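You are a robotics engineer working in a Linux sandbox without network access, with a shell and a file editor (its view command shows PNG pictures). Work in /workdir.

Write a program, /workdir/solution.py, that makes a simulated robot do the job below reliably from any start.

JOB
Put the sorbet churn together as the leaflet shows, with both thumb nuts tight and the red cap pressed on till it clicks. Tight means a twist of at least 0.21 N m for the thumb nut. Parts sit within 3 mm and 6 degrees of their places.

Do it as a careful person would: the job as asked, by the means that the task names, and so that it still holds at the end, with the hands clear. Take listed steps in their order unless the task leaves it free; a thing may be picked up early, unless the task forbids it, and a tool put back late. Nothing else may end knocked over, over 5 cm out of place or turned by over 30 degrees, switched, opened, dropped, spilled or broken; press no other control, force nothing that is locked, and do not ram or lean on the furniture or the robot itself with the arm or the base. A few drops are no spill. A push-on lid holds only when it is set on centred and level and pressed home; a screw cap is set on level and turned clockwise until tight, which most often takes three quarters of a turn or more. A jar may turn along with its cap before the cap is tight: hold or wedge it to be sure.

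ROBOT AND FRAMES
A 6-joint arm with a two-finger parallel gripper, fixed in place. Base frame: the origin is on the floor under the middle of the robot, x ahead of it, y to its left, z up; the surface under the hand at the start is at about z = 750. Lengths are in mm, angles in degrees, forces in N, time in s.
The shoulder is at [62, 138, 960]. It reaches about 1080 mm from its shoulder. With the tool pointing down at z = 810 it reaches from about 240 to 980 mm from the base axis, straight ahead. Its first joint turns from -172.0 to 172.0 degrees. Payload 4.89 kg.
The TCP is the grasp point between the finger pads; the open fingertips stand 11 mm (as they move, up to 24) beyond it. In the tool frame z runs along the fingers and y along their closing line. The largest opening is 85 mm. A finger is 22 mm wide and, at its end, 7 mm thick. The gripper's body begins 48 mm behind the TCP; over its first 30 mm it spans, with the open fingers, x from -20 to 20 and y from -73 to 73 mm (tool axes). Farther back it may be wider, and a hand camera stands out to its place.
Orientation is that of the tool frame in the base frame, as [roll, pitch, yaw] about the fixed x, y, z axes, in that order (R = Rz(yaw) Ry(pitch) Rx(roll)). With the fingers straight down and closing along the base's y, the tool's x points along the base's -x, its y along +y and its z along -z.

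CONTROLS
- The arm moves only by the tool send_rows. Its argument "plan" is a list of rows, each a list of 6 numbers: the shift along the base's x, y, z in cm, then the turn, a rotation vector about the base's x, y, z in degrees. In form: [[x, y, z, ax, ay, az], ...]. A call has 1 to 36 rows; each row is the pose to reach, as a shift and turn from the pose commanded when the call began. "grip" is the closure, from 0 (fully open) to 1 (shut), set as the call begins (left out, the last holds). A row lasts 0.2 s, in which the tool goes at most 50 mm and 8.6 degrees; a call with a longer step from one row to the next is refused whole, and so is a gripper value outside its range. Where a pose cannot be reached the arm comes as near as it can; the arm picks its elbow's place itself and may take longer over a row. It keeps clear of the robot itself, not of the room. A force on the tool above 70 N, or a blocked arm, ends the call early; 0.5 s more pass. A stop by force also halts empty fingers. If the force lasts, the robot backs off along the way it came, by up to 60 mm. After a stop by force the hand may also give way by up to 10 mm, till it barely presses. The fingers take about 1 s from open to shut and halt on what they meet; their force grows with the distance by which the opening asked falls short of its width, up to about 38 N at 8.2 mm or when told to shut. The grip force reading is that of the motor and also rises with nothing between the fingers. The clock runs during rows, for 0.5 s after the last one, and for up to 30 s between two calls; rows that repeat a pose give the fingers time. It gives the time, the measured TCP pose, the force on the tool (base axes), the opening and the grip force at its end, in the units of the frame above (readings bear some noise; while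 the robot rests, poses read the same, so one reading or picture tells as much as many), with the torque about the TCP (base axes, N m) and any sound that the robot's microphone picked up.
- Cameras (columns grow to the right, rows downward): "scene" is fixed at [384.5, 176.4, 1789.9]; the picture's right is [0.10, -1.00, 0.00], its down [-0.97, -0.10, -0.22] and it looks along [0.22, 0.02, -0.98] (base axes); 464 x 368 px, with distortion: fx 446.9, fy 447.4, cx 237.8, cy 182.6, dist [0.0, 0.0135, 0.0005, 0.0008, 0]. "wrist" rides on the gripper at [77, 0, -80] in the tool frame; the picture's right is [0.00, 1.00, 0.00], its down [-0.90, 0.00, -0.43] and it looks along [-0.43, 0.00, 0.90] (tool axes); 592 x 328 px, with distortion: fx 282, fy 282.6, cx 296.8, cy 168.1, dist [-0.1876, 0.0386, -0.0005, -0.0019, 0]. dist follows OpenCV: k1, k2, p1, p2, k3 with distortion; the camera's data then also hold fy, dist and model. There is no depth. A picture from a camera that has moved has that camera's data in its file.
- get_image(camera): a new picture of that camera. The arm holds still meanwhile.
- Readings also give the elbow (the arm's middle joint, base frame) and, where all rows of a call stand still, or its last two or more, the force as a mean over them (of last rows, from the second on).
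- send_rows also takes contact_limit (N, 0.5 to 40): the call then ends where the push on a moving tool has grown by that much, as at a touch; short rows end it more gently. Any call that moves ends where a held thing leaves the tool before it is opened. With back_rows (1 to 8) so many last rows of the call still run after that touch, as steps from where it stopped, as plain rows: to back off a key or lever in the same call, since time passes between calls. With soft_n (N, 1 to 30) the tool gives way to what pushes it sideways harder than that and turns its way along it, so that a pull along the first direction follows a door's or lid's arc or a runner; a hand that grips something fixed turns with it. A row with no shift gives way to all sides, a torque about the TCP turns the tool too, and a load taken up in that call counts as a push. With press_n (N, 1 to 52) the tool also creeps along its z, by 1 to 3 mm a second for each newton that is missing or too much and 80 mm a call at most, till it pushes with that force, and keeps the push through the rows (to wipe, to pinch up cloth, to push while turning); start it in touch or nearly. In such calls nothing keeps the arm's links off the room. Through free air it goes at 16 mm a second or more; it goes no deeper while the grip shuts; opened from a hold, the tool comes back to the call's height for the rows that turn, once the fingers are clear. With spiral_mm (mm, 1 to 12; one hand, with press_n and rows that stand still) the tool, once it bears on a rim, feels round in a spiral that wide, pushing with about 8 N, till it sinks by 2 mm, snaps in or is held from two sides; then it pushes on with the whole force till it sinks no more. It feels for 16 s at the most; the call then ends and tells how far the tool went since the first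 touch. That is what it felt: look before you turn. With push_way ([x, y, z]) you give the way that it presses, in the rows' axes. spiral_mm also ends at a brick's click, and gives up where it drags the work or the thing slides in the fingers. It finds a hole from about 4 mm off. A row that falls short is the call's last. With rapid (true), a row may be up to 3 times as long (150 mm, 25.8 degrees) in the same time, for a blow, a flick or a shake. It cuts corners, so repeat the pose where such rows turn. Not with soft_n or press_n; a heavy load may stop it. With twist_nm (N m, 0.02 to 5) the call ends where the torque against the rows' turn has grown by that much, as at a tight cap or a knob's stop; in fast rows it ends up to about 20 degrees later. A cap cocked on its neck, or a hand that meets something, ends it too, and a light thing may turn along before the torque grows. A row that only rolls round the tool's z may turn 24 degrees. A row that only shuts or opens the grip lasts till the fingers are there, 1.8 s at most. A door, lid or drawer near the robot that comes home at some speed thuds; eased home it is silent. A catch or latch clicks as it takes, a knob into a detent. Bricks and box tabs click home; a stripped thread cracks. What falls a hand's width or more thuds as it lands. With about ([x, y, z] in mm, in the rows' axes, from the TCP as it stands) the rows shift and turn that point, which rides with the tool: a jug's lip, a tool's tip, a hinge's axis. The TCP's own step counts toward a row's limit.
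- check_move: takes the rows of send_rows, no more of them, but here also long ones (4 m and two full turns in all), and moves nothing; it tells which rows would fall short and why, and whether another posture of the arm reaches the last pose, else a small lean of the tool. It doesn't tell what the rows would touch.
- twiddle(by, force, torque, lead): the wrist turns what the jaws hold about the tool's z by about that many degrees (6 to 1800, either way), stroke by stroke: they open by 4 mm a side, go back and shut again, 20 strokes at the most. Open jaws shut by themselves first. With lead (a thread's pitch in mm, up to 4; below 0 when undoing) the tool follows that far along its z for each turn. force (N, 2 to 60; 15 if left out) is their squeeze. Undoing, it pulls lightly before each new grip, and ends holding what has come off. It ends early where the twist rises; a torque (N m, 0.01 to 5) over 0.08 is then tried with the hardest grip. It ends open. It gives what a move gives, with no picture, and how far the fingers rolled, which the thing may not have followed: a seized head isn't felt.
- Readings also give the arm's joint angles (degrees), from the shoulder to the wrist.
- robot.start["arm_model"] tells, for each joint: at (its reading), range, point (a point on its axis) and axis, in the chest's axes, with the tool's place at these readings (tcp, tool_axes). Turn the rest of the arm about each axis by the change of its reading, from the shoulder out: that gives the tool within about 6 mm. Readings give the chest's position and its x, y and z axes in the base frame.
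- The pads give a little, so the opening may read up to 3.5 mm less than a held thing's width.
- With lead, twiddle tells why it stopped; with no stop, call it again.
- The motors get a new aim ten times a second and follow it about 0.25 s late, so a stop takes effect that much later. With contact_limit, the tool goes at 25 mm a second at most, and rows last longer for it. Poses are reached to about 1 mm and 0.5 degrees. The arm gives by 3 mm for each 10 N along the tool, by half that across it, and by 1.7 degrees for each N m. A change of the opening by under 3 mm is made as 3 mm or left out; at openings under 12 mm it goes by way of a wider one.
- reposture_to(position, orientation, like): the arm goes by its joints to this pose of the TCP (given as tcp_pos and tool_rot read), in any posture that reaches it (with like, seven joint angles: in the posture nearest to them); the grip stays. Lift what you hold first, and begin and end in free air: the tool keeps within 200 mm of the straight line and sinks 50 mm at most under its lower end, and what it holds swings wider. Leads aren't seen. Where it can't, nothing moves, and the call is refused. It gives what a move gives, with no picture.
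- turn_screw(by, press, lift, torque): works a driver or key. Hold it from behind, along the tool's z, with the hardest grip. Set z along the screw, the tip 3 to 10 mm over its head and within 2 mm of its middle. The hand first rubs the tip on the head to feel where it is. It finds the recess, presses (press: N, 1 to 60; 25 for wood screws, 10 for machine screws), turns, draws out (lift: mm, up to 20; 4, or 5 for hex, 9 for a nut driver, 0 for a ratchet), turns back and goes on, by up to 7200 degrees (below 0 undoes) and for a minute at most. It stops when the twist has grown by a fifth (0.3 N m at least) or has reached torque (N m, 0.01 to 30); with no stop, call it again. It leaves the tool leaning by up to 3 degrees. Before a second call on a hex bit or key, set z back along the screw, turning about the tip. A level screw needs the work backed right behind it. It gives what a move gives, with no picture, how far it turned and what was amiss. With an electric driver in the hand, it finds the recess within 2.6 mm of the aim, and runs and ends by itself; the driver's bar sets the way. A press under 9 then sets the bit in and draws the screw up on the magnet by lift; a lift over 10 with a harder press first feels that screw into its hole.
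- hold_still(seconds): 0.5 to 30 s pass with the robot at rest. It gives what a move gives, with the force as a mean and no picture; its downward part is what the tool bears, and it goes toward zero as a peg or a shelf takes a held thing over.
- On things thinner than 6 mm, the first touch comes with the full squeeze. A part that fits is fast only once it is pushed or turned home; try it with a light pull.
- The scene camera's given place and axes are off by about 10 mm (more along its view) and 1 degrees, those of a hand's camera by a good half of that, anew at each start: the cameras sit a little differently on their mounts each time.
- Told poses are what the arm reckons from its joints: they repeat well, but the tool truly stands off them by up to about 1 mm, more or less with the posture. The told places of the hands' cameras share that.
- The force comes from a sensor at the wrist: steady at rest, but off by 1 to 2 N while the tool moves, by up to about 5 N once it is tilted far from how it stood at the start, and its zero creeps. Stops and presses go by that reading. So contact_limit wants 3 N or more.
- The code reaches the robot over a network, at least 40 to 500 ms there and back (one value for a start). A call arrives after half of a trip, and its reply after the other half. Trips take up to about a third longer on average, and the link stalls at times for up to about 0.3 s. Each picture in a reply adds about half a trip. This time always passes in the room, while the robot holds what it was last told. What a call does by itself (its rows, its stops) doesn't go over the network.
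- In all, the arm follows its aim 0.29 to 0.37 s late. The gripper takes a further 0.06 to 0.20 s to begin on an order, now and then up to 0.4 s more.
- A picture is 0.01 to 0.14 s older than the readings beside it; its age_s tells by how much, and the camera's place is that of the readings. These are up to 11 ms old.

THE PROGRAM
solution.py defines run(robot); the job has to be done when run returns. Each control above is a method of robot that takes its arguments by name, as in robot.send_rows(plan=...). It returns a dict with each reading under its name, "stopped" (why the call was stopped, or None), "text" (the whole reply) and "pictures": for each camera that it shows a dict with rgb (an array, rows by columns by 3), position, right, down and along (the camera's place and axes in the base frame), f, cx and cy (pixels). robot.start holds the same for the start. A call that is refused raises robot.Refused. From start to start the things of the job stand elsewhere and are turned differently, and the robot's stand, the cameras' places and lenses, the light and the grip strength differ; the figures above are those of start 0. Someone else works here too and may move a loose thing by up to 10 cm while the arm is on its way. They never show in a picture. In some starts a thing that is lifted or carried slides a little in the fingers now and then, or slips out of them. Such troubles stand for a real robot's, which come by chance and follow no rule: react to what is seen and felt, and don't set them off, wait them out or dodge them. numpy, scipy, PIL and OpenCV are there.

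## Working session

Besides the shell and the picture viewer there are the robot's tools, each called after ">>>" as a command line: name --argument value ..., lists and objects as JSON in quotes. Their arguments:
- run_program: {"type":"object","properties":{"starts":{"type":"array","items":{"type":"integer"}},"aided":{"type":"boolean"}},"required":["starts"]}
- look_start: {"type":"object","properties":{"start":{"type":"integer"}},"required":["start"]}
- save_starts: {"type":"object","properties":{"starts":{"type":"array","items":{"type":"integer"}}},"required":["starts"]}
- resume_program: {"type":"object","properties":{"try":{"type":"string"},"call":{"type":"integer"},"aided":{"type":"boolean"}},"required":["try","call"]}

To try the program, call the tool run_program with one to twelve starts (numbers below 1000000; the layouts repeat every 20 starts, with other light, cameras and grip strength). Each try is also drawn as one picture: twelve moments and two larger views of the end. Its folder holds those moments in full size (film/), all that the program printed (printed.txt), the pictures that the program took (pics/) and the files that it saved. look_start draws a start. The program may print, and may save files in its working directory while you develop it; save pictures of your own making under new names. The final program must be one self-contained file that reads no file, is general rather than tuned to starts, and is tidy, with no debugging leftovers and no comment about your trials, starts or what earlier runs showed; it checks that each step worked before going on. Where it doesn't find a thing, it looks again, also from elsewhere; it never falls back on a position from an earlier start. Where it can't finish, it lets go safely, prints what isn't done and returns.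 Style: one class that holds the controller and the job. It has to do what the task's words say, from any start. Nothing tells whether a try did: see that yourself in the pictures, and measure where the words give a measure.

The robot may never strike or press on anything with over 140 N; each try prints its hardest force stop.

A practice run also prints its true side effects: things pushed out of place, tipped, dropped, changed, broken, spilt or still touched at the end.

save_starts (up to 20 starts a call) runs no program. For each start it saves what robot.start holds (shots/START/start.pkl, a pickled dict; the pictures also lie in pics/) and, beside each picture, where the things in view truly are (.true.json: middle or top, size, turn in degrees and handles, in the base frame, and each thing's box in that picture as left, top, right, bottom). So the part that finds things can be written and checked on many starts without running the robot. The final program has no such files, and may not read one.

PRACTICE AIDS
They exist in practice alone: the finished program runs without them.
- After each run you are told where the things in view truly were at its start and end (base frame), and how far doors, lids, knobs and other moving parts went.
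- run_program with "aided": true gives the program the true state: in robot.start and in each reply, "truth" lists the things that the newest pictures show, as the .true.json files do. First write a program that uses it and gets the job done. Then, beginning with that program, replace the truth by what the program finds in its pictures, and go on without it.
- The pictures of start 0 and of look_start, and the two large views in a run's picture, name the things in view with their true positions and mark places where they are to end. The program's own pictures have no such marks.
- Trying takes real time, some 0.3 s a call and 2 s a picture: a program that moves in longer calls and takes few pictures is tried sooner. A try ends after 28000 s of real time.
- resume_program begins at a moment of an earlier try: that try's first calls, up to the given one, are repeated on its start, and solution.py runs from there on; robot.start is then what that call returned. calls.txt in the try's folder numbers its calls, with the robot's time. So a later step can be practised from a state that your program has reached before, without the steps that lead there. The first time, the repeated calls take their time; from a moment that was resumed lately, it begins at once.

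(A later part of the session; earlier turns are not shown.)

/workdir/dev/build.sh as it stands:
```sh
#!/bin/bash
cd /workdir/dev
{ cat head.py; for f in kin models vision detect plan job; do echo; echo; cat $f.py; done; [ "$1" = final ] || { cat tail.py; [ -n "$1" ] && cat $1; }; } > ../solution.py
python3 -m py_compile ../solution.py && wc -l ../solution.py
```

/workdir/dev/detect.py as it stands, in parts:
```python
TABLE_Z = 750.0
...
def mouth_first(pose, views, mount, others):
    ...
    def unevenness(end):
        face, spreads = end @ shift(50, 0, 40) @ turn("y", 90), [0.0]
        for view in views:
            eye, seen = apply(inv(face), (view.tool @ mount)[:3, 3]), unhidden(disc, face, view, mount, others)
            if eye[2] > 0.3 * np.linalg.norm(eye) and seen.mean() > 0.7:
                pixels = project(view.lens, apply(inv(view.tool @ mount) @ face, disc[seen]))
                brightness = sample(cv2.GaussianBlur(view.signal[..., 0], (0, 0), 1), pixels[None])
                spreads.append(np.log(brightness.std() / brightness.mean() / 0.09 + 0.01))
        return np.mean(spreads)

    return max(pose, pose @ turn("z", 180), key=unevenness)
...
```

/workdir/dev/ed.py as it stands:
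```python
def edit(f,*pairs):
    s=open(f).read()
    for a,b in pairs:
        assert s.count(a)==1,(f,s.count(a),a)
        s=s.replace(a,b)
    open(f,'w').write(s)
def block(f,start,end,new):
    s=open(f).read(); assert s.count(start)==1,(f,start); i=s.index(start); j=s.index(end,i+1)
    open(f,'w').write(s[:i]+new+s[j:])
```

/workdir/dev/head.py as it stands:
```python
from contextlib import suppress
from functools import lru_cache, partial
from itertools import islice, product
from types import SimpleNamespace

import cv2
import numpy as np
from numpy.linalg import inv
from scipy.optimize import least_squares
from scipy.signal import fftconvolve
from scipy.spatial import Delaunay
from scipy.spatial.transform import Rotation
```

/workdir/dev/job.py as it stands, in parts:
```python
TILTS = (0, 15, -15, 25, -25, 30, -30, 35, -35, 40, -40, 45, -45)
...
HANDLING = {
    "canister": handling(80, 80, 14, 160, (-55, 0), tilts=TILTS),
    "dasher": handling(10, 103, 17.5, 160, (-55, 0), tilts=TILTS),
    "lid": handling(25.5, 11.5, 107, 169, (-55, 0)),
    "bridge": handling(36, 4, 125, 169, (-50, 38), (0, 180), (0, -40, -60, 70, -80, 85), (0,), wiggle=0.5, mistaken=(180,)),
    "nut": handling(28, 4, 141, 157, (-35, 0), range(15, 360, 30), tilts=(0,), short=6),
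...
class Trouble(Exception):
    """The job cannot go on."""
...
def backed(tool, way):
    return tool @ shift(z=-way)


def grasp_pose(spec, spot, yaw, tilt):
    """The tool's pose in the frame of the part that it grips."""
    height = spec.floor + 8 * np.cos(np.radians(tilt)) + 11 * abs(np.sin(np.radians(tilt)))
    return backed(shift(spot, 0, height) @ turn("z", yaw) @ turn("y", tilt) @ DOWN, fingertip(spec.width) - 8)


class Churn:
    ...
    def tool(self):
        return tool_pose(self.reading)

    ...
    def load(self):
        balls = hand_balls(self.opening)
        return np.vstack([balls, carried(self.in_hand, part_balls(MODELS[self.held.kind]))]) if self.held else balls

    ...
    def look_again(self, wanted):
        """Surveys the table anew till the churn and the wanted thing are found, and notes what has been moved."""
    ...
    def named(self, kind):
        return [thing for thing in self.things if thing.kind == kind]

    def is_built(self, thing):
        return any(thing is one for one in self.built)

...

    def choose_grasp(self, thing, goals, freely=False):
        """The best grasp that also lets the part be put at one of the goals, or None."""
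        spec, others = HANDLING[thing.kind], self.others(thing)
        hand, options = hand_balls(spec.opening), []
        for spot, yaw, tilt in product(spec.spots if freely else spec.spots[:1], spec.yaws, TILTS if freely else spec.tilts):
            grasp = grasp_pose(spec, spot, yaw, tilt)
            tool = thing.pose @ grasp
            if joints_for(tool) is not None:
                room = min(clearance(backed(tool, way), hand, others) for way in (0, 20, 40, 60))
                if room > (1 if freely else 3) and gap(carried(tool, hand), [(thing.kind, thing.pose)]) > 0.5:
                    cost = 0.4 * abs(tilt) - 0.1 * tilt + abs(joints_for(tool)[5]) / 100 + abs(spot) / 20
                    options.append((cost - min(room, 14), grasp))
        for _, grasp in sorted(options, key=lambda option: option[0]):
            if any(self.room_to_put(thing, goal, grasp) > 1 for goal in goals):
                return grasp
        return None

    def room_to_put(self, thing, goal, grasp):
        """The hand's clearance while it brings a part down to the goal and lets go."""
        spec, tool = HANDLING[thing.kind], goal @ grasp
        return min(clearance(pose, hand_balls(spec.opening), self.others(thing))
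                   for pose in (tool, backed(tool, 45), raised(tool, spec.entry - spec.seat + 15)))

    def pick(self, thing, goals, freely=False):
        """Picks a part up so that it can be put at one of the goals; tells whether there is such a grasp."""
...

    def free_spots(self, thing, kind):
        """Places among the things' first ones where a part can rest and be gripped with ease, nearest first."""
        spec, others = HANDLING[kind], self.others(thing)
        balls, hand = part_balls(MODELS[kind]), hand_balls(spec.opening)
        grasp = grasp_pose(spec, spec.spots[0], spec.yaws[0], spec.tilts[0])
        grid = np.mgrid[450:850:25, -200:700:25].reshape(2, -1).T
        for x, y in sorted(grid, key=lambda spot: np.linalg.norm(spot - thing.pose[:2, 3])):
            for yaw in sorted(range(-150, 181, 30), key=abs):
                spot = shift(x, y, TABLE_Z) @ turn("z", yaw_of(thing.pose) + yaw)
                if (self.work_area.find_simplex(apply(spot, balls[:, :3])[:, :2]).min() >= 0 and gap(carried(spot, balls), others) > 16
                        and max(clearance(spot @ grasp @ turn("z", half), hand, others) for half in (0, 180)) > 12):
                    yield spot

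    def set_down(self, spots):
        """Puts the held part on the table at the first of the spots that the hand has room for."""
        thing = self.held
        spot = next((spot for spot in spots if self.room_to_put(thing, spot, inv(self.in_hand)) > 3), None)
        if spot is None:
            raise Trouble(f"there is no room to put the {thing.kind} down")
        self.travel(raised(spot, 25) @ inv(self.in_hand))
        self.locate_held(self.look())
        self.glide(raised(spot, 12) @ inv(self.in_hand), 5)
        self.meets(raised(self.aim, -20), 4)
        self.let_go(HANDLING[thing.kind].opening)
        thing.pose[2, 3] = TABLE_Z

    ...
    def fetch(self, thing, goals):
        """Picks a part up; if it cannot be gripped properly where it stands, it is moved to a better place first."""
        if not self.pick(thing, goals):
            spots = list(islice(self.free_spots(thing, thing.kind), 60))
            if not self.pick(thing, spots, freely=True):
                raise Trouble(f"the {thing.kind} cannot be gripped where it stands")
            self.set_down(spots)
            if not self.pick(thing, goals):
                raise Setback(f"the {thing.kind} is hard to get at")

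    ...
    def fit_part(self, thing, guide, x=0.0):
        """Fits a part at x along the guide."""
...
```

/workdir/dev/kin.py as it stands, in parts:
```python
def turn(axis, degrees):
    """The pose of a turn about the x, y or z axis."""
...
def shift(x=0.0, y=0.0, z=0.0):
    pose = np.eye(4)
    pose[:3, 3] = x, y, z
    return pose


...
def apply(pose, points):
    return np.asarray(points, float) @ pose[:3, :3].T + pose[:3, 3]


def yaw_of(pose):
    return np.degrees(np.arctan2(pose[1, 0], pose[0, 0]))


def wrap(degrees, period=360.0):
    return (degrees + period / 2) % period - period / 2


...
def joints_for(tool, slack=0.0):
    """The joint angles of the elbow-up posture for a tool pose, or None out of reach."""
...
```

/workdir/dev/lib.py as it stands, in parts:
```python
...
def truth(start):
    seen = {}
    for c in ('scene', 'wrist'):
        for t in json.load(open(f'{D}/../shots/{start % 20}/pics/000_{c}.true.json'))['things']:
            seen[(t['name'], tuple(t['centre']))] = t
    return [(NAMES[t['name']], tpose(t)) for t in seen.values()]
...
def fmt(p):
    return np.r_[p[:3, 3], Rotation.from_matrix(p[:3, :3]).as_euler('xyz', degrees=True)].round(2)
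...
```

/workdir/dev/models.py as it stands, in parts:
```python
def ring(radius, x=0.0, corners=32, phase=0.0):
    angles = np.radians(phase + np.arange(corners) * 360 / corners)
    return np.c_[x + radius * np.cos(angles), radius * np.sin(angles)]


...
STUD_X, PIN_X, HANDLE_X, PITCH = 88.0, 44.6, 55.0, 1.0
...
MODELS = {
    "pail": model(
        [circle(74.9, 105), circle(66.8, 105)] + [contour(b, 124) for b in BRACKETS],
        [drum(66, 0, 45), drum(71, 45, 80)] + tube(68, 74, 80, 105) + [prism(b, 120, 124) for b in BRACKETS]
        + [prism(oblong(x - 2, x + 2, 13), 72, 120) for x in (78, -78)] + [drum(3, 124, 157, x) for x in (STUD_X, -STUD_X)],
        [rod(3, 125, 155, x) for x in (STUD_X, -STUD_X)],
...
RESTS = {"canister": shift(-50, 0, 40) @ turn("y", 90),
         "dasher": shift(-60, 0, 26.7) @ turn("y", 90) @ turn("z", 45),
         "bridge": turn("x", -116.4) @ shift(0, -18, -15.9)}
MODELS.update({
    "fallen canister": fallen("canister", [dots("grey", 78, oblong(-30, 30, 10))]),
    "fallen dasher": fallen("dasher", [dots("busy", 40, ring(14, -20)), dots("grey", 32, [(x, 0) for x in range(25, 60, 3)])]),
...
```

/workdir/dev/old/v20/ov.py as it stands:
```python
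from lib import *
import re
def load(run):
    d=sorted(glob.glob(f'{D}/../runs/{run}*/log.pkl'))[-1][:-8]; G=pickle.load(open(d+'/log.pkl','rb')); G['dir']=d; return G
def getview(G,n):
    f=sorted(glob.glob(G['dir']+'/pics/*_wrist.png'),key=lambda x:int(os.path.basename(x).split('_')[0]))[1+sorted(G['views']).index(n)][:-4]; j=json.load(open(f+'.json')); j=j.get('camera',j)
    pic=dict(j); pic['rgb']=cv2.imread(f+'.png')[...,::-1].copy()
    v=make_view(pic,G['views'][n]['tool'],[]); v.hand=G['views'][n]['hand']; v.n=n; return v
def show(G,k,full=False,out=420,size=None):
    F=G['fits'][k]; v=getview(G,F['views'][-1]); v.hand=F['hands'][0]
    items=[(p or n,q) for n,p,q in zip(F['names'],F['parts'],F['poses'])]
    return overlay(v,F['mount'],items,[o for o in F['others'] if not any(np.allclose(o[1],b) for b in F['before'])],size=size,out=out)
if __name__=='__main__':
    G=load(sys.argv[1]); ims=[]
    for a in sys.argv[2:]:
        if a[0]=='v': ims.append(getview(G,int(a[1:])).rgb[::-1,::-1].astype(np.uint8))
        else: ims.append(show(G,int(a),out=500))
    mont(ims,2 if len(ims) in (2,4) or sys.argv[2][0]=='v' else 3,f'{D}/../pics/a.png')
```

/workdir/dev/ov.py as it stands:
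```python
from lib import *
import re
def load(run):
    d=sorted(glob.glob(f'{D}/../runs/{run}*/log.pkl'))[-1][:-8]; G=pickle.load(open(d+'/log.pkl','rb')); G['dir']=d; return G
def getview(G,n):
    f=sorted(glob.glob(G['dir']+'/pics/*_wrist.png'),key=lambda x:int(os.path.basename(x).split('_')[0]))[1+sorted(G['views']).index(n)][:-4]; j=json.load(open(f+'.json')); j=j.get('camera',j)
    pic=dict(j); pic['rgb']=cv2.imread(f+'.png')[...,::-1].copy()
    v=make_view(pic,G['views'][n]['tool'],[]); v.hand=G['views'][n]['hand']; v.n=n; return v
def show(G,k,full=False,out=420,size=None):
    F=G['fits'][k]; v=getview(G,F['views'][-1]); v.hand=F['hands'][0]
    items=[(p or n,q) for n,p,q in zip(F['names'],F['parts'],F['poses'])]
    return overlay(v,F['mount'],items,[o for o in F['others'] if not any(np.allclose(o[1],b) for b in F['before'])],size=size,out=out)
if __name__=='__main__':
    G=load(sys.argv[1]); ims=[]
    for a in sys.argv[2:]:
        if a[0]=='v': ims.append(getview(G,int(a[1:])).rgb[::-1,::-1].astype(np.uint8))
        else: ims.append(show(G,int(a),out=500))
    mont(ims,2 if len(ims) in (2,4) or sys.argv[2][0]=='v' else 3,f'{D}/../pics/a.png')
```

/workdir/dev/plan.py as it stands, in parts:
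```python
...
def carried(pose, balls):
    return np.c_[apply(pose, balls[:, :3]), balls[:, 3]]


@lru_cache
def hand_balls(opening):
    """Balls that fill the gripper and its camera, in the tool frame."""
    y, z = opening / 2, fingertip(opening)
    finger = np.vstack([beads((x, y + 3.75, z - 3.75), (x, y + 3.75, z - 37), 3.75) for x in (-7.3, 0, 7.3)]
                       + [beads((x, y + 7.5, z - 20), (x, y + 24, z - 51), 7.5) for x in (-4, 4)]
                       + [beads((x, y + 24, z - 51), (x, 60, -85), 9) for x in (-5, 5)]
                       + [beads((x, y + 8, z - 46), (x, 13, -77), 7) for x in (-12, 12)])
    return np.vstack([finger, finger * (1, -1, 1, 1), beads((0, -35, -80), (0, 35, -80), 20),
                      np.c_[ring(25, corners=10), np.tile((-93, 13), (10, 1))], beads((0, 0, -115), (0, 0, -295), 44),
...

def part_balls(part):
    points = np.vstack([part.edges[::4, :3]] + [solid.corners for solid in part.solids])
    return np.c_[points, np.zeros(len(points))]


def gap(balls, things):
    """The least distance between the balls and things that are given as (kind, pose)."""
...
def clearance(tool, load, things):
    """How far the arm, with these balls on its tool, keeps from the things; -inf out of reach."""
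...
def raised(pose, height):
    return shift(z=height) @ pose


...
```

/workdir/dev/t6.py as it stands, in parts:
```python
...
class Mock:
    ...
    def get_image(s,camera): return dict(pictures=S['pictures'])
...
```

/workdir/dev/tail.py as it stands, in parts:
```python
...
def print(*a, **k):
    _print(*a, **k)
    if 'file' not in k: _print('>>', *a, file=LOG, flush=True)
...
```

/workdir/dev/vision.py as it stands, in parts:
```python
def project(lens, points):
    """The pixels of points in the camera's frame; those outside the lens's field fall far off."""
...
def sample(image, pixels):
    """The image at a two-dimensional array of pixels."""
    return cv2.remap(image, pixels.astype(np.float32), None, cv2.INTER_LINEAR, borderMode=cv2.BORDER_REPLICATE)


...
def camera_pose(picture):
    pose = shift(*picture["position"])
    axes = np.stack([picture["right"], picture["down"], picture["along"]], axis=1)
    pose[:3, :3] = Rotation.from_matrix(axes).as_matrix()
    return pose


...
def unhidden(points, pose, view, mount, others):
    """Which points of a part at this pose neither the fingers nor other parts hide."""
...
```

View /workdir/runs/026_start6/film.png

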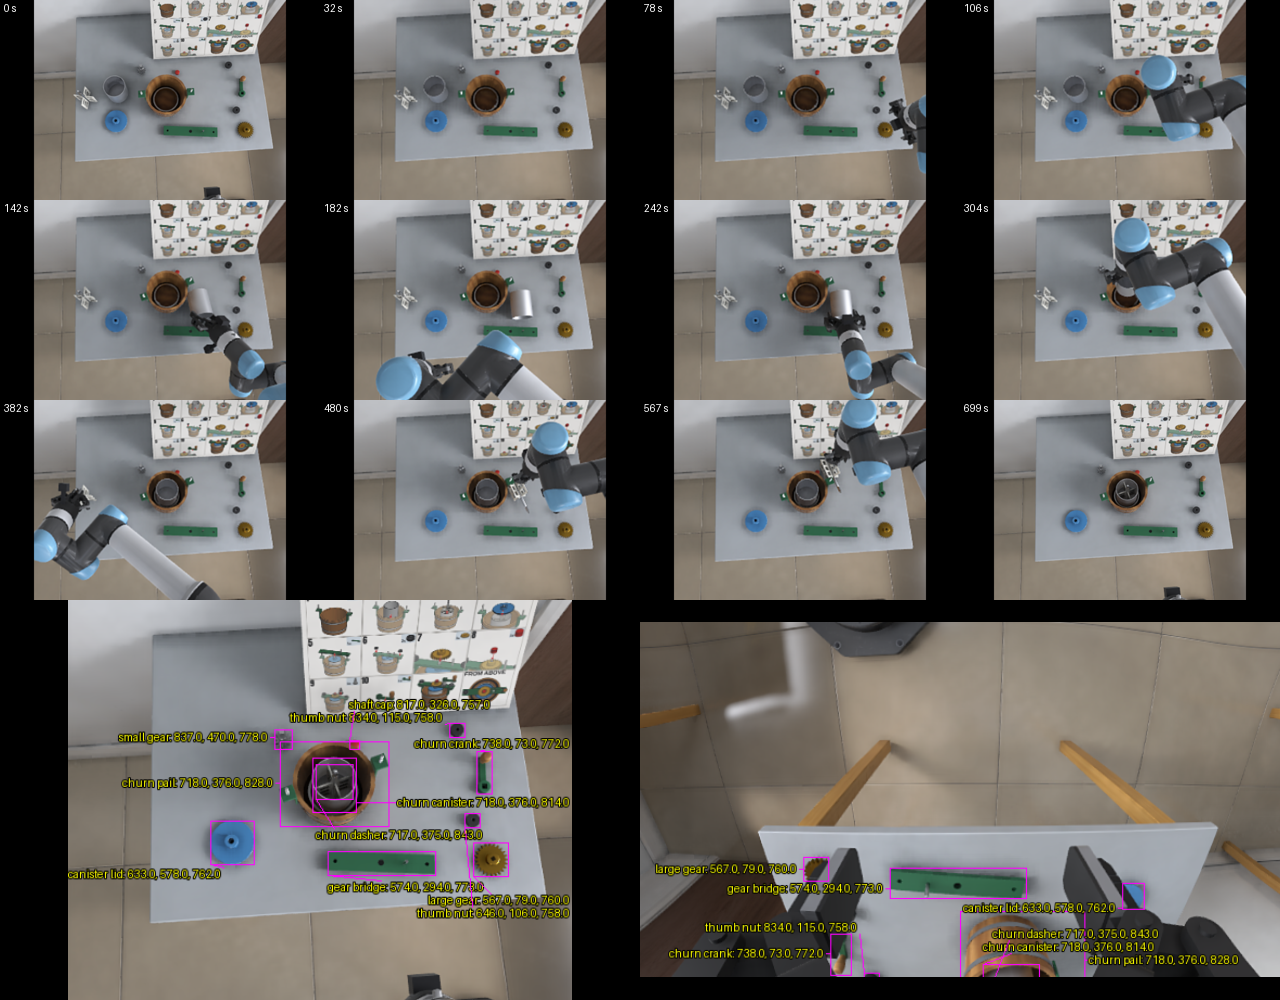

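```bash
cd /workdir/dev && cat t24.py lib.py | head -50; cat t6.py
```

```text
from ov import *
G=load('025_start65'); mount=G['fits'][-1]['mount']; ns=[n for n in sorted(G['views'])][-24:]; others=G['fits'][-1]['others']
pose=shift(757,457,750)@turn('z',-23); disc=np.vstack([ring(r,corners=r) for r in (10,20,31)])
for n in ns:
    v=getview(G,n)
    for side in (0,180):
        p=pose@turn('z',side)@shift(50,0,40)@turn('y',90); pts=np.c_[disc,np.zeros(len(disc))]
        eye=apply(inv(p),(v.tool@mount)[:3,3]); seen=unhidden(pts,p,v,mount,others)
        if eye[2]>0.15*np.linalg.norm(eye) and seen.mean()>0.8:
            b=sample(cv2.GaussianBlur(v.signal[...,0],(0,0),1),project(v.lens,apply(inv(v.tool@mount)@p,pts[seen]))[None])[0]
            print(n,'open' if side==0 else 'closed',f'{eye[2]/np.linalg.norm(eye):.2f} d{np.linalg.norm(eye):.0f} mean {b.mean():.0f} sd {b.std()/b.mean():.3f}')
import os, sys, json, glob, time, pickle
D = os.path.dirname(os.path.abspath(__file__))
for f in ('head', 'kin', 'models', 'vision', 'detect', 'plan', 'job'):
    if os.path.exists(f'{D}/{f}.py'): exec(compile(open(f'{D}/{f}.py').read(), f'{D}/{f}.py', 'exec'))
from mont import mont, up
from tri import loadpics
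NAMES = {'churn pail': 'pail', 'churn canister': 'canister', 'churn dasher': 'dasher', 'canister lid': 'lid', 'gear bridge': 'bridge', 'thumb nut': 'nut', 'shaft cap': 'cap', 'churn crank': 'crank', 'large gear': 'large gear', 'small gear': 'small gear', 'leaflet': 'leaflet'}
TOLD = shift(77, 0, -79.4); _a = np.radians(25.45)
TOLD[:3, :3] = np.array([[0, 1, 0], [-np.cos(_a), 0, -np.sin(_a)], [-np.sin(_a), 0, np.cos(_a)]]).T
def truth(start):
    seen = {}
    for c in ('scene', 'wrist'):
        for t in json.load(open(f'{D}/../shots/{start % 20}/pics/000_{c}.true.json'))['things']:
            seen[(t['name'], tuple(t['centre']))] = t
    return [(NAMES[t['name']], tpose(t)) for t in seen.values()]
def tpose(t):
    p = shift(*t['centre'][:2], t['foot_top_z'][0]) @ turn('z', t['yaw'])
    return p @ shift(-26.5) if t['name'] == 'churn crank' else p
def overlay(view, mount, items, others=(), size=None, out=400):
    px = []
    for name, pose in items:
        pts, _ = visible_edges(MODELS[name] if isinstance(name, str) else name, pose, view, mount, others)
        px.append(project(view.lens, apply(inv(view.tool @ mount) @ pose, pts)))
    px = np.vstack(px)
    c = (px.min(0) + px.max(0)) / 2 if len(px) else np.array([296, 164]); size = size or (max(np.ptp(px, axis=0)) + 24 if len(px) else 300)
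    s = out / size; M = np.array([[-s, 0, out / 2 + s * c[0]], [0, -s, out / 2 + s * c[1]]])
    im = cv2.warpAffine(view.rgb, M, (out, out), flags=cv2.INTER_CUBIC).clip(0, 255).astype(np.uint8)
    for q in px @ M[:, :2].T + M[:, 2]: cv2.circle(im, (int(q[0] * 16), int(q[1] * 16)), 14, (255, 0, 255), -1, cv2.LINE_AA, 4)
    return im
def fmt(p):
    return np.r_[p[:3, 3], Rotation.from_matrix(p[:3, :3]).as_euler('xyz', degrees=True)].round(2)
np.set_printoptions(suppress=True, linewidth=200)
from lib import *
import types
S=pickle.load(open('../shots/10/start.pkl','rb'))
class Mock:
    start=S
    def __init__(s): s.T=tool_pose(S); s.w=85; s.n=0
    def rd(s): return dict(tcp_pos=s.T[:3,3].copy(),tool_rot=Rotation.from_matrix(s.T[:3,:3]).as_euler('xyz',degrees=True),stopped=None,grip_width=s.w,ft_force=[0,0,0],text='',heard='snap',ft_torque=[0,0,0])
    def send_rows(s,plan,grip=None,**k):
        P=[s.T]+[moved(s.T,np.array(r)*[10,10,10,1,1,1]) for r in plan]; s.n+=len(plan)
        for a,b in zip(P,P[1:]):
            d=between(a,b); assert np.linalg.norm(d[:3])<50 and np.linalg.norm(d[3:])<8.6,d
        s.T=P[-1]
        if grip is not None:
            w=85*(1-grip); s.w=w+9 if any(abs(w-max(h.width-10,0))<.01 for h in HANDLING.values()) else w
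        return s.rd()
    Refused=KeyError
    def twiddle(s,**k): return {**s.rd(),'stopped':'torque asked for'}
    def get_image(s,camera): return dict(pictures=S['pictures'])
import lib
lib.settle_pose=lambda part,pose,*a,**k:(pose,1,1)
lib.search=lambda part,poses,*a,**k:poses[0]
lib.refine=lambda part,pose,*a,**k:(pose,1)
lib.fit=lambda items,views,mount,*a:([i[1] for i in items],mount,[1])
lib.make_view=lambda p,tool,o:SimpleNamespace(tool=tool,hand=[])
OUT=[]; lib.print=lambda *a:OUT.append(a[0]) if 'Not' in a[0] or 'again' in a[0] else 0
rel=Churn.set_down
def r2(s,t): OUT.append('setdown '+s.held.kind); rel(s,t)
Churn.set_down=r2
cg=Churn.choose_grasp
def c2(s,t,g,f=False):
    r=cg(s,t,g,f)
    if r is not None and abs(r[2,2])<0.99: OUT.append(f'{t.kind} {np.degrees(np.arccos(-r[2,2])):.0f} room {clearance(t.pose@r,hand_balls(HANDLING[t.kind].opening),s.others(t)):.0f}')
    return r
Churn.choose_grasp=c2
for st in map(int,sys.argv[1:] or range(20)):
    m=Mock(); c=Churn(m); OUT.clear()
    c.things=[SimpleNamespace(kind=n,pose=p) for n,p in truth(st) if n!='leaflet']
    if len(c.things)<11: print(st,'incomplete',len(c.things)); continue
    c.take_stock=lambda:None
    c.look=lambda:SimpleNamespace(tool=c.tool,hand=[])
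    t=time.time(); c.run(); print(st,OUT,round(time.time()-t),m.n)
```

```bash
cd /workdir/dev && cat > t26.py <<'EOF'
from ov import *
disc=np.vstack([ring(r,corners=r) for r in (10,20,31)]); pts=np.c_[disc,np.zeros(len(disc))]
ims=[]
for run,yaw in (('026_start1',-149.7),('026_start2',-40),('026_start3',-60),('026_start6',-179.5)):
    G=load(run); done=set(); out={'open':[],'closed':[]}
    for F in G['fits']:
        if F['names']==['fallen canister'] and F['shares'][0]>0.45:
            pose=F['poses'][0]; mount=F['mount']
            if abs(wrap(yaw_of(pose)-yaw))>90: pose=pose@turn('z',180)
            for n in F['views']:
                if n in done: continue
                done.add(n); v=getview(G,n)
                for side in (0,180):
                    p=pose@turn('z',side)@shift(50,0,40)@turn('y',90)
                    eye=apply(inv(p),(v.tool@mount)[:3,3]); seen=unhidden(pts,p,v,mount,[o for o in F['others'] if 'canister' not in o[0]])
                    if eye[2]>0.15*np.linalg.norm(eye) and seen.mean()>0.6:
                        px=project(v.lens,apply(inv(v.tool@mount)@p,pts[seen]))
                        b=sample(cv2.GaussianBlur(v.signal[...,0],(0,0),1),px[None])[0]
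                        out['open' if side==0 else 'closed'].append(f'{n}:c{eye[2]/np.linalg.norm(eye):.2f} m{b.mean():.0f} sd{b.std()/b.mean():.3f}')
                        if len(out['open' if side==0 else 'closed'])<=2:
                            c=px.mean(0); s=130/(np.ptp(px,axis=0).max()*2.2); ims.append(cv2.warpAffine(v.rgb,np.array([[s,0,65-s*c[0]],[0,s,65-s*c[1]]]),(130,130),flags=cv2.INTER_CUBIC).clip(0,255).astype(np.uint8)); cv2.putText(ims[-1],f'{run[-1]} {n} {"O" if side==0 else "C"}',(2,12),0,0.4,(255,0,0))
    print(run); [print('  ',k,' | '.join(o)) for k,o in out.items()]
ims+=[np.zeros_like(ims[0])]*(-len(ims)%7)
cv2.imwrite('../pics/a.png',np.vstack([np.hstack(ims[i:i+7]) for i in range(0,len(ims),7)])[...,::-1])
EOF
python3 t26.py
```

```text
026_start1
   open 86:c0.70 m73 sd0.117 | 88:c0.64 m69 sd0.079 | 96:c0.29 m98 sd0.144 | 104:c0.89 m48 sd0.228 | 106:c0.95 m49 sd0.216
   closed 
026_start2
   open 139:c0.24 m84 sd0.400 | 141:c0.18 m97 sd0.417
   closed 77:c0.16 m95 sd0.121 | 79:c0.65 m99 sd0.062 | 87:c0.30 m92 sd0.099 | 97:c0.16 m88 sd0.036 | 116:c0.52 m124 sd0.043 | 118:c0.63 m137 sd0.039 | 126:c0.21 m127 sd0.056
026_start3
   open 77:c0.32 m170 sd0.268
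   closed 
026_start6
   open 58:c0.43 m141 sd0.315 | 60:c0.53 m92 sd0.378 | 62:c0.49 m67 sd0.303 | 76:c0.89 m62 sd0.374 | 78:c0.95 m71 sd0.408
   closed 
```

View /workdir/pics/a.png

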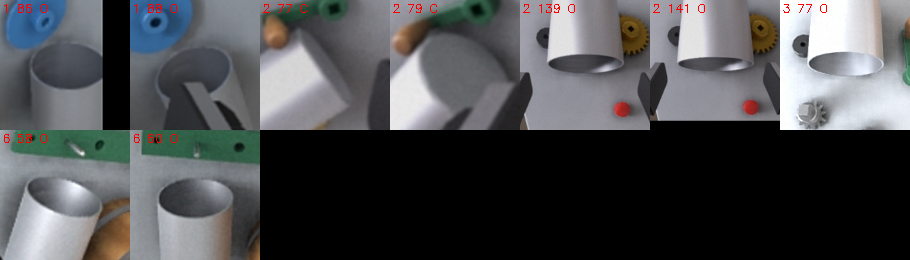

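```bash
cd /workdir/dev && cat ed.py && python3 - <<'EOF'
from ed import *
edit('detect.py',('''        face, spreads = end @ shift(50, 0, 40) @ turn("y", 90), [0.0]
''','''        face, total = end @ shift(50, 0, 40) @ turn("y", 90), 0.0
'''),('''            if eye[2] > 0.3 * np.linalg.norm(eye) and seen.mean() > 0.7:
''','''            facing = eye[2] / np.linalg.norm(eye)
            if facing > 0.2 and seen.mean() > 0.5:
'''),('''                spreads.append(np.log(brightness.std() / brightness.mean() / 0.09 + 0.01))
        return np.mean(spreads)
''','''                total += facing ** 2 * np.log(brightness.std() / brightness.mean() / 0.09 + 0.01)
        return total
'''))
edit('plan.py',('''def part_balls(part):
    points = np.vstack([part.edges[::4, :3]] + [solid.corners for solid in part.solids])
    return np.c_[points, np.zeros(len(points))]
''','''@lru_cache
def part_balls(kind):
    """Points on a part's edges and corners, and balls that fill it."""
    solids = MODELS[kind].solids
    points = np.vstack([MODELS[kind].edges[::4, :3]] + [solid.corners for solid in solids])
    grid = np.array(list(product(*(np.arange(low + 3, high, 13) for low, high in zip(points.min(axis=0), points.max(axis=0))))))
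    depth = np.max([np.min(solid.faces[:, 3] - grid @ solid.faces[:, :3].T, axis=1) for solid in solids], axis=0)
    return np.vstack([np.c_[points, np.zeros(len(points))], np.c_[grid, depth][depth > 0]])
'''))
edit('job.py',('part_balls(MODELS[self.held.kind])','part_balls(self.held.kind)'),)
block('job.py','    def choose_grasp','    def room_to_put','''    def grasps(self, thing, pose, freely=False):
        """Yields the grasps that the hand has room for with a part at this pose, each with its cost."""
        spec, others = HANDLING[thing.kind], self.others(thing)
        hand = hand_balls(spec.opening)
        for tilt, spot, yaw in product(TILTS if freely else spec.tilts, spec.spots if freely else spec.spots[:1], spec.yaws):
            grasp = grasp_pose(spec, spot, yaw, tilt)
            tool = pose @ grasp
            if joints_for(tool) is not None:
                room = min(clearance(backed(tool, way), hand, others) for way in (0, 20, 40, 60))
                if room > (1 if freely else 3) and gap(carried(tool, hand), [(thing.kind, pose)]) > 0.5:
                    yield grasp, 0.4 * abs(tilt) - 0.1 * tilt + abs(joints_for(tool)[5]) / 100 + abs(spot) / 20 - min(room, 14)

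    def first_fitting(self, thing, grasps, goals):
        """The first of the grasps that lets the part be put at one of the goals, or None."""
        return next((grasp for grasp, _ in grasps if any(self.room_to_put(thing, goal, grasp) > 1 for goal in goals)), None)

    def choose_grasp(self, thing, goals, freely=False):
        return self.first_fitting(thing, sorted(self.grasps(thing, thing.pose, freely), key=lambda option: option[1]), goals)

''')
block('job.py','    def free_spots','    def set_down','''    def free_spots(self, thing, kind):
        """Yields places among the things' first ones where a part can rest and be gripped with ease, nearest first."""
        spec, others = HANDLING[kind], self.others(thing)
        balls, hand = part_balls(kind), hand_balls(spec.opening)
        grasp = grasp_pose(spec, spec.spots[0], spec.yaws[0], spec.tilts[0])
        grid = np.mgrid[450:850:25, -200:700:25].reshape(2, -1).T
        for x, y in sorted(grid, key=lambda spot: np.linalg.norm(spot - thing.pose[:2, 3])):
            for yaw in sorted(range(-150, 181, 30), key=abs):
                spot = shift(x, y, TABLE_Z) @ turn("z", yaw_of(thing.pose) + yaw)
                if (self.work_area.find_simplex(apply(spot, balls[:, :3])[:, :2]).min() >= 0
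                        and all(gap(carried(raised(spot, height), balls), others) > 16 for height in (0, 40, 80, 120))
                        and max(clearance(spot @ grasp @ turn("z", half), hand, others) for half in (0, 180)) > 12):
                    yield spot

''')
edit('job.py',('''            spots = list(islice(self.free_spots(thing, thing.kind), 60))
            if not self.pick(thing, spots, freely=True):''','''            spots = list(islice((spot for spot in self.free_spots(thing, thing.kind)
                                 if self.first_fitting(thing, self.grasps(thing, spot), goals) is not None), 40))
            if not self.pick(thing, spots, freely=True):'''))
EOF
grep -n part_balls *.py | grep -v '^plan\|^job'
cat > t27.py <<'EOF'
from ov import *
G=load('026_start1'); F=G['fits'][190]
c=Churn.__new__(Churn); c.things=[SimpleNamespace(kind=k,pose=p) for k,p in F['others']]; th=SimpleNamespace(kind='fallen dasher',pose=F['poses'][0]); c.things.append(th); c.held=None
c.work_area=Delaunay(np.vstack([apply(p,MODELS[k].solids[0].corners)[:,:2] for k,p in truth(1)+[o for o in F['others'] if o[0]=='leaflet']]))
print({k:len(part_balls(k)) for k in MODELS})
t=time.time(); spots=list(islice(c.free_spots(th,'dasher'),60)); print(len(spots),{tuple(s[:2,3]) for s in spots},time.time()-t)
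goals=[s@inv(RESTS['dasher']) for s in spots]
for g,cost in c.grasps(th,th.pose): print(fmt(th.pose@g),cost,max(c.room_to_put(th,goal,g) for goal in goals))
t=time.time(); sp=list(islice((s for s in c.free_spots(th,th.kind) if c.first_fitting(th,c.grasps(th,s),goals) is not None),40)); print(len(sp),time.time()-t,[fmt(s)[[0,1,5]] for s in sp[:5]])
EOF
python3 t27.py
```

```text
def edit(f,*pairs):
    s=open(f).read()
    for a,b in pairs:
        assert s.count(a)==1,(f,s.count(a),a)
        s=s.replace(a,b)
    open(f,'w').write(s)
def block(f,start,end,new):
    s=open(f).read(); assert s.count(start)==1,(f,start); i=s.index(start); j=s.index(end,i+1)
    open(f,'w').write(s[:i]+new+s[j:])
t18.py:15:        b=carried(p,part_balls(MODELS[n])); 
t18.py:19:                c=carried(q,part_balls(MODELS[m])); g.append(np.linalg.norm(b[:,None,:2]-c[None,:,:2],axis=2).min())
t19.py:5:    b=part_balls(MODELS[n]); return apply(p,b[:,:3])[:,:2]
t19.py:19:                if gap(carried(p,part_balls(MODELS[kind])),[('leaflet',lf)])<25: continue
{'pail': 897, 'canister': 336, 'dasher': 245, 'lid': 188, 'bridge': 172, 'nut': 93, 'large gear': 192, 'cap': 59, 'small gear': 165, 'crank': 227, 'leaflet': 5318, 'fallen canister': 336, 'fallen dasher': 273, 'fallen bridge': 155}
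60 {(np.float64(725.0), np.float64(425.0)), (np.float64(700.0), np.float64(400.0)), (np.float64(700.0), np.float64(425.0)), (np.float64(700.0), np.float64(375.0)), (np.float64(675.0), np.float64(400.0)), (np.float64(725.0), np.float64(400.0))} 0.3307950496673584
40 2.1475415229797363 [array([700.  , 400.  , 121.84]), array([700.  , 400.  , 151.84]), array([700.  , 425.  , 121.84]), array([700.  , 425.  , 151.84]), array([725.  , 400.  , 121.84])]
```

```bash
cd /workdir/dev && sed -i 's/part_balls(MODELS\[n\])/part_balls(n)/; s/part_balls(MODELS\[kind\])/part_balls(kind)/' t19.py && python3 - <<'EOF'
from ed import *
edit('job.py',('''            spots = list(islice((spot for spot in self.free_spots(thing, thing.kind)
                                 if self.first_fitting(thing, self.grasps(thing, spot), goals) is not None), 40))
''','''            spots = [spot for spot in islice(self.free_spots(thing, thing.kind), 80)
                     if self.first_fitting(thing, self.grasps(thing, spot), goals) is not None]
'''))
EOF
(python3 t6.py 0 1 2 3 4 5 6 7 8 9 > /tmp/a1 & python3 t6.py 10 11 12 13 14 15 16 17 18 19 > /tmp/a2; wait; cat /tmp/a1 /tmp/a2 | cut -c1-150); ./lg 025_start60 '^#20[5-9] ' '^#213' 150 | head -20; ./build.sh x6.py
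```

```text
0 ['canister 15 room 42', 'setdown bridge'] 13 1692
1 ['dasher 15 room 50', 'setdown bridge'] 11 1698
2 ['dasher 25 room 50', 'setdown bridge'] 10 1725
3 ['canister 15 room 50', 'setdown bridge'] 11 1690
4 ['canister 15 room 50'] 4 1597
5 ['dasher 15 room 50'] 5 1616
6 ['dasher 15 room 50', 'cap 15 room 18'] 5 1574
7 ['canister 35 room 22', 'crank 15 room 18'] 5 1620
8 ['canister 25 room 29', 'dasher 25 room 50', 'cap 15 room 14'] 4 1614
9 ['dasher 25 room 50'] 4 1574
10 [] 6 1564
11 [] 5 1567
12 [] 6 1550
13 ['canister 15 room 50'] 5 1592
14 ['canister 15 room 50', 'setdown bridge'] 9 1693
15 ['canister 15 room 50', 'dasher 15 room 50'] 4 1574
16 ['canister 15 room 50'] 5 1579
17 ['cap 40 room 14', 'setdown cap'] 11 1670
18 ['canister 25 room 50', 'small gear 15 room 8'] 5 1638
19 ['dasher 15 room 50', 'nut 15 room 23', 'setdown nut'] 10 1772
#205 2r[0,-0.2,0]  p=574.9,224.4,822.6 r=-180.0,-0.2,-91.9 F=-0.5,0.2,0.1 T=-0.03,-0.07,0.00 w=50.4
#206 17r[0,0,-45.0] cl6 p=574.9,224.3,777.7 r=-180.0,-0.2,-91.9 F=-0.2,-0.5,0.4 T=0.08,-0.02,0.01 w=50.4
#207 2r[0,0,0] {'grip': 0.69} p=574.8,224.3,777.7 r=-180.0,-0.2,-91.9 F=-0.1,-0.3,0.8 T=0.00,0.00,0.04 w=36.0
fit198 whole v[209] 574.8 224.1 762.1 0.1 0.2 88.0 d=0.0,-0.2,0,0,0,-0.1 s=0.74
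fit199 whole v[209] 574.8 224.4 761.7 0.1 -0.1 88.0 d=0.0,0.1,-0.4,0.2,0,-0.1 s=0.73
#210 6r[0,0,20.0]  p=575.0,225.0,797.6 r=-180.0,-0.2,-91.9 F=-0.5,1.1,-2.7 T=-0.16,-0.06,-0.02 w=36.0
== bring pail
#211 19r[87.2,-82.0,169.1,-0.1,-0.1,78.8]  p=552.8,212.1,907.4 r=-179.8,-0.1,-92.0 F=0.1,0.9,-0.6 T=-0.13,0.02,0.02 w=26.4 stopped in row 3: the held 
>> Trying again: the bridge has slipped out of the fingers.
== look_again bridge
#212 16r[-82.8,-272.1,137.6,0.2,0.1,-88.0]  p=469.7,-59.8,1044.9 r=180.0,0.2,-179.9 F=0.3,0.1,0.1 T=0.00,0.07,-0.02 w=26.4
#214 12r[10.0,310.0,0]  p=479.6,250.5,1045.0 r=-179.9,-0.1,-179.9 F=0.5,-0.1,-0.3 T=0.02,0.05,-0.01 w=26.4
#216 12r[-40.0,310.0,0,0,0,10.0]  p=440.0,560.1,1045.2 r=180.0,0.2,-170.0 F=0.0,0.5,-0.4 T=-0.04,-0.01,-0.02 w=26.4
#218 8r[200.0,-40.0,0,0,0,20.0]  p=640.1,519.7,1044.9 r=179.8,0.1,-149.8 F=-0.1,1.0,0.1 T=-0.15,0.00,-0.01 w=26.4
#220 10r[90.0,-190.0,0,0,0,60.0]  p=730.1,330.0,1044.8 r=-180.0,0.2,-90.1 F=-0.3,0.8,-0.3 T=-0.09,-0.04,-0.01 w=26.4
#222 14r[-30.0,-130.0,0,0,0,-90.0]  p=700.4,199.8,1044.4 r=179.8,-0.1,-179.8 F=0.2,0.8,-0.5 T=-0.11,0.05,0.02 w=26.4
#224 14r[60.0,-50.0,0,0,0,-90.0]  p=760.0,149.7,1044.9 r=179.9,0.1,90.1 F=0.1,1.2,-0.3 T=-0.18,0.02,0.00 w=26.4
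#226 14r[-60.0,-210.0,0,0,0,90.0]  p=700.1,-59.9,1045.3 r=-179.9,-0.2,-179.9 F=-0.9,0.4,-0.8 T=-0.04,-0.11,-0.01 w=26.4
fit200 bridge v[223, 225, 227] 571.8 224.8 750.0 0.0 0.0 -94.1 d=-0.9,0.1,0,0,0,-0.8 s=0.05
fit201 large gear v[223, 225, 227] 683.1 -49.9 750.0 0.0 0.0 92.8 d=0.0,0.2,0,0,0,0.3 s=0.74
1519 ../solution.py
```

>>> run_program --starts '[1,2,3,5]'

```text
start 1: the program ran to its end; ended at 704 s after 281 calls; force stops 0; side effects: none; picture: runs/027_start1/film.png
truly, at the start (base frame, mm): churn pail middle [673.0, 206.0, 828.0], turned -88.0 degrees; churn canister middle [597.0, 510.0, 800.0], turned -11.0 degrees; churn dasher middle [805.0, 491.0, 825.0], turned -148.0 degrees; canister lid middle [583.0, 384.0, 762.0], turned -66.0 degrees; gear bridge middle [532.0, 169.0, 773.0], turned -76.0 degrees; large gear middle [710.0, -66.0, 760.0], turned 20.0 degrees; small gear middle [531.0, -124.0, 778.0], turned -18.0 degrees; churn crank middle [622.0, -6.0, 772.0], turned -67.0 degrees; thumb nut middle [594.0, -80.0, 758.0], turned 102.0 degrees; thumb nut middle [513.0, -13.0, 758.0], turned 169.0 degrees; shaft cap middle [484.0, -84.0, 757.0], turned -177.0 degrees
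truly, at the end (base frame, mm): churn pail middle [673.0, 206.0, 828.0], turned -88.0 degrees; churn canister middle [674.0, 206.0, 814.0], turned -95.0 degrees; churn dasher middle [673.0, 206.0, 843.0], turned -88.0 degrees; canister lid middle [583.0, 384.0, 762.0], turned -66.0 degrees; gear bridge middle [532.0, 169.0, 773.0], turned -76.0 degrees; large gear middle [710.0, -66.0, 760.0], turned 20.0 degrees; small gear middle [531.0, -124.0, 778.0], turned -18.0 degrees; churn crank middle [622.0, -6.0, 772.0], turned -67.0 degrees; thumb nut middle [594.0, -80.0, 758.0], turned 102.0 degrees; thumb nut middle [513.0, -13.0, 758.0], turned 169.0 degrees; shaft cap middle [484.0, -84.0, 757.0], turned -177.0 degrees
laid canister 675.4 450.3 750.0 0.0 0.0 -149.8
Trying again: the canister is not where it was.
laid dasher 699.8 399.9 750.0 0.0 0.0 92.0
Trying again: the dasher is not where it was.
Not done: test over. Not fitted: bridge, lid, large gear, crank, cap, nut, nut, small gear.

start 2: the program ran to its end; ended at 719 s after 269 calls; force stops 0; side effects: none; picture: runs/027_start2/film.png
truly, at the start (base frame, mm): churn pail middle [767.0, 278.0, 828.0], turned -90.0 degrees; churn canister middle [779.0, 437.0, 800.0], turned 175.0 degrees; churn dasher middle [907.0, 502.0, 825.0], turned 65.0 degrees; canister lid middle [629.0, 497.0, 762.0], turned -101.0 degrees; gear bridge middle [652.0, 289.0, 773.0], turned -89.0 degrees; large gear middle [709.0, 46.0, 760.0], turned -68.0 degrees; small gear middle [883.0, 363.0, 778.0], turned -36.0 degrees; churn crank middle [600.0, 42.0, 772.0], turned -51.0 degrees; thumb nut middle [595.0, 153.0, 758.0], turned -51.0 degrees; thumb nut middle [684.0, -65.0, 758.0],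 turned -82.0 degrees; shaft cap middle [802.0, -1.0, 757.0], turned -61.0 degrees
truly, at the end (base frame, mm): churn pail middle [767.0, 278.0, 828.0], turned -90.0 degrees; churn canister middle [767.0, 278.0, 814.0], turned -39.0 degrees; churn dasher middle [767.0, 278.0, 843.0], turned -180.0 degrees; canister lid middle [629.0, 497.0, 762.0], turned -101.0 degrees; gear bridge middle [652.0, 289.0, 773.0], turned -89.0 degrees; large gear middle [709.0, 46.0, 760.0], turned -68.0 degrees; small gear middle [883.0, 363.0, 778.0], turned -36.0 degrees; churn crank middle [600.0, 42.0, 772.0], turned -51.0 degrees; thumb nut middle [595.0, 153.0, 758.0], turned -51.0 degrees; thumb nut middle [684.0, -65.0, 758.0], turned -82.0 degrees; shaft cap middle [802.0, -1.0, 757.0], turned -61.0 degrees
laid canister 799.9 100.0 750.0 0.0 0.0 -89.9
Trying again: the canister is not where it was.
laid dasher 774.9 499.2 750.0 0.0 0.0 -175.5
Trying again: the dasher is not where it was.
Not done: test over. Not fitted: bridge, lid, large gear, crank, cap, nut, nut, small gear.

start 3: the program ran to its end; ended at 696 s after 264 calls; force stops 0; side effects: none; picture: runs/027_start3/film.png
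truly, at the start (base frame, mm): churn pail middle [681.0, 290.0, 828.0], turned -176.0 degrees; churn canister middle [816.0, 518.0, 800.0], turned 178.0 degrees; churn dasher middle [663.0, 551.0, 825.0], turned -122.0 degrees; canister lid middle [545.0, 508.0, 762.0], turned 163.0 degrees; gear bridge middle [514.0, 293.0, 773.0], turned -84.0 degrees; large gear middle [746.0, 137.0, 760.0], turned -86.0 degrees; small gear middle [592.0, 14.0, 778.0], turned 120.0 degrees; churn crank middle [650.0, 144.0, 772.0], turned 127.0 degrees; thumb nut middle [534.0, 75.0, 758.0], turned 177.0 degrees; thumb nut middle [658.0, 23.0, 758.0], turned -91.0 degrees; shaft cap middle [483.0, 32.0, 757.0], turned 117.0 degrees; leaflet middle [915.0, 185.0, 883.0], turned -87.0 degrees
truly, at the end (base frame, mm): churn pail middle [681.0, 290.0, 828.0], turned -176.0 degrees; churn canister middle [682.0, 291.0, 814.0], turned -38.0 degrees; churn dasher middle [682.0, 290.0, 843.0], turned -81.0 degrees; canister lid middle [545.0, 508.0, 762.0], turned 163.0 degrees; gear bridge middle [514.0, 293.0, 773.0], turned -84.0 degrees; large gear middle [746.0, 137.0, 760.0], turned -86.0 degrees; small gear middle [592.0, 14.0, 778.0], turned 120.0 degrees; churn crank middle [650.0, 144.0, 772.0], turned 127.0 degrees; thumb nut middle [534.0, 75.0, 758.0], turned 177.0 degrees; thumb nut middle [658.0, 23.0, 758.0], turned -91.0 degrees; shaft cap middle [483.0, 32.0, 757.0], turned 117.0 degrees; leaflet middle [915.0, 185.0, 883.0], turned -87.0 degrees
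laid canister 599.8 425.4 750.0 0.0 0.0 -149.9
Trying again: the canister is not where it was.
Trying again: the canister is not where it was.
laid dasher 675.1 475.2 750.0 0.0 0.0 117.4
Trying again: the dasher is not where it was.
Not done: test over. Not fitted: bridge, lid, large gear, crank, cap, nut, nut, small gear.

start 5: the program ran to its end; ended at 643 s after 256 calls; force stops 0; side effects: none; picture: runs/027_start5/film.png
truly, at the start (base frame, mm): churn pail middle [625.0, 310.0, 828.0], turned -90.0 degrees; churn canister middle [624.0, 499.0, 800.0], turned -78.0 degrees; churn dasher middle [769.0, 633.0, 825.0], turned 61.0 degrees; canister lid middle [490.0, 595.0, 762.0], turned 19.0 degrees; gear bridge middle [489.0, 366.0, 773.0], turned -79.0 degrees; large gear middle [479.0, 97.0, 760.0], turned -167.0 degrees; small gear middle [658.0, 149.0, 778.0], turned -5.0 degrees; churn crank middle [690.0, 50.0, 772.0], turned -89.0 degrees; thumb nut middle [571.0, 119.0, 758.0], turned 159.0 degrees; thumb nut middle [488.0, 186.0, 758.0], turned -104.0 degrees; shaft cap middle [579.0, 65.0, 757.0], turned 72.0 degrees; leaflet middle [852.0, 162.0, 883.0], turned -87.0 degrees
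truly, at the end (base frame, mm): churn pail middle [625.0, 310.0, 828.0], turned -90.0 degrees; churn canister middle [625.0, 310.0, 814.0], turned -96.0 degrees; churn dasher middle [625.0, 310.0, 843.0], turned -180.0 degrees; canister lid middle [490.0, 595.0, 762.0], turned 19.0 degrees; gear bridge middle [489.0, 366.0, 773.0], turned -79.0 degrees; large gear middle [479.0, 97.0, 760.0], turned -167.0 degrees; small gear middle [658.0, 149.0, 778.0], turned -5.0 degrees; churn crank middle [690.0, 50.0, 772.0], turned -89.0 degrees; thumb nut middle [571.0, 119.0, 758.0], turned 159.0 degrees; thumb nut middle [488.0, 186.0, 758.0], turned -104.0 degrees; shaft cap middle [579.0, 65.0, 757.0], turned 72.0 degrees; leaflet middle [852.0, 162.0, 883.0], turned -87.0 degrees
laid canister 624.6 500.5 750.0 0.0 0.0 120.2
Trying again: the canister is not where it was.
laid dasher 599.5 575.2 750.0 0.0 0.0 -148.8
Trying again: the dasher is not where it was.
Trying again: the fallen dasher is not where it was.
Not done: test over. Not fitted: bridge, lid, large gear, crank, cap, nut, nut, small gear.
```

```bash
cd /workdir/dev && cat > mkres.py <<'EOF'
# mkres.py RUN CALL KIND [LAST]: experiment that rebuilds the state and goes on with KIND (not held)
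from ov import *
run,call,kind=sys.argv[1],int(sys.argv[2]),sys.argv[3]; last=sys.argv[4] if len(sys.argv)>4 else None
G=load(run); Fs=[F for F in G['fits'] if max(F['views'])<=call and F['names']==[kind] and len(F['others'])>=10]; F=Fs[-1]
things=[(k,p.tolist()) for k,p in F['others']]+[(kind,F['poses'][0].tolist())]
area=np.vstack([apply(p,MODELS[k].solids[0].corners)[:,:2] for k,p in truth(int(run.split('start')[1]))+[o for o in F['others'] if o[0]=='leaflet']])
open('x7.py','w').write(f'''

def assemble(self):
    self.mount = np.array({F['mount'].tolist()}); self.told_mount = inv(self.aim) @ camera_pose(self.robot.get_image(camera="wrist")["pictures"]["wrist"])
    self.things = [SimpleNamespace(kind=k, pose=np.array(p)) for k, p in {things}]
    self.work_area = Delaunay(np.array({area.round().tolist()}))
    self.built = self.named("pail") + [t for t in self.things if t.pose[2, 3] > TABLE_Z + 5]
    one = {{t.kind: t for t in self.things}}
    steps = [(one["canister"], one["pail"]), (one["dasher"], one["pail"]), (one["lid"], one["dasher"]), (one["bridge"], one["pail"])] + [(n, one["pail"], x) for n, x in zip(self.named("nut"), (STUD_X, -STUD_X))] + [(one["large gear"], one["dasher"]), (one["cap"], one["dasher"]), (one["small gear"], one["bridge"], PIN_X), (one["crank"], one["small gear"])]
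    self.look_again(one[{kind!r}])
    for s in steps:
        if not self.is_built(s[0]):
            self.fit_part(*s)
            if s[0].kind == {last!r}: raise Trouble("test over")
Churn.assemble = assemble
_init = Churn.__init__
def init(self, robot):
    if "wrist" not in robot.start.get("pictures", {{}}): robot.start["pictures"] = robot.get_image(camera="wrist")["pictures"]
    _init(self, robot)
Churn.__init__ = init
''')
EOF
python3 mkres.py 025_start60 211 bridge bridge && ./build.sh x7.py
```

```text
1510 ../solution.py
```

>>> resume_program --try "025_start60" --call 211

```text
start 60: the program ran to its end; ended at 671 s after 81 calls; force stops 0; side effects: none; picture: runs/028_start60/film.png
truly, at the start (base frame, mm): churn pail middle [718.0, 169.0, 828.0], turned -103.0 degrees; churn canister middle [870.0, 458.0, 800.0], turned 85.0 degrees; churn dasher middle [755.0, 528.0, 825.0], turned -158.0 degrees; canister lid middle [673.0, 366.0, 762.0], turned 34.0 degrees; gear bridge middle [574.0, 157.0, 773.0], turned -92.0 degrees; large gear middle [682.0, -49.0, 760.0], turned 3.0 degrees; small gear middle [789.0, -105.0, 778.0], turned -37.0 degrees; churn crank middle [592.0, -31.0, 772.0], turned 3.0 degrees; thumb nut middle [537.0, 357.0, 758.0], turned -152.0 degrees; thumb nut middle [576.0, -120.0, 758.0], turned -70.0 degrees; shaft cap middle [516.0, 202.0, 757.0], turned 96.0 degrees
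truly, at the end (base frame, mm): churn pail middle [718.0, 169.0, 828.0], turned -103.0 degrees; churn canister middle [719.0, 169.0, 814.0], turned -153.0 degrees; churn dasher middle [719.0, 169.0, 844.0], turned -103.0 degrees; canister lid middle [719.0, 169.0, 869.0], turned 20.0 degrees; gear bridge middle [718.0, 169.0, 898.0], turned 77.0 degrees; large gear middle [682.0, -49.0, 760.0], turned 3.0 degrees; churn crank middle [592.0, -31.0, 772.0], turned 3.0 degrees; thumb nut middle [537.0, 357.0, 758.0], turned -152.0 degrees; thumb nut middle [576.0, -120.0, 758.0], turned -70.0 degrees; shaft cap middle [516.0, 202.0, 757.0], turned 96.0 degrees; leaflet middle [957.0, 162.0, 883.0], turned -85.0 degrees
Not done: test over. Not fitted: large gear, crank, cap, nut, nut, small gear.
```

```bash
cd /workdir/dev && ./build.sh && mkdir -p old/v21 && cp head.py kin.py models.py vision.py detect.py plan.py job.py old/v21/
```

```text
1490 ../solution.py
```

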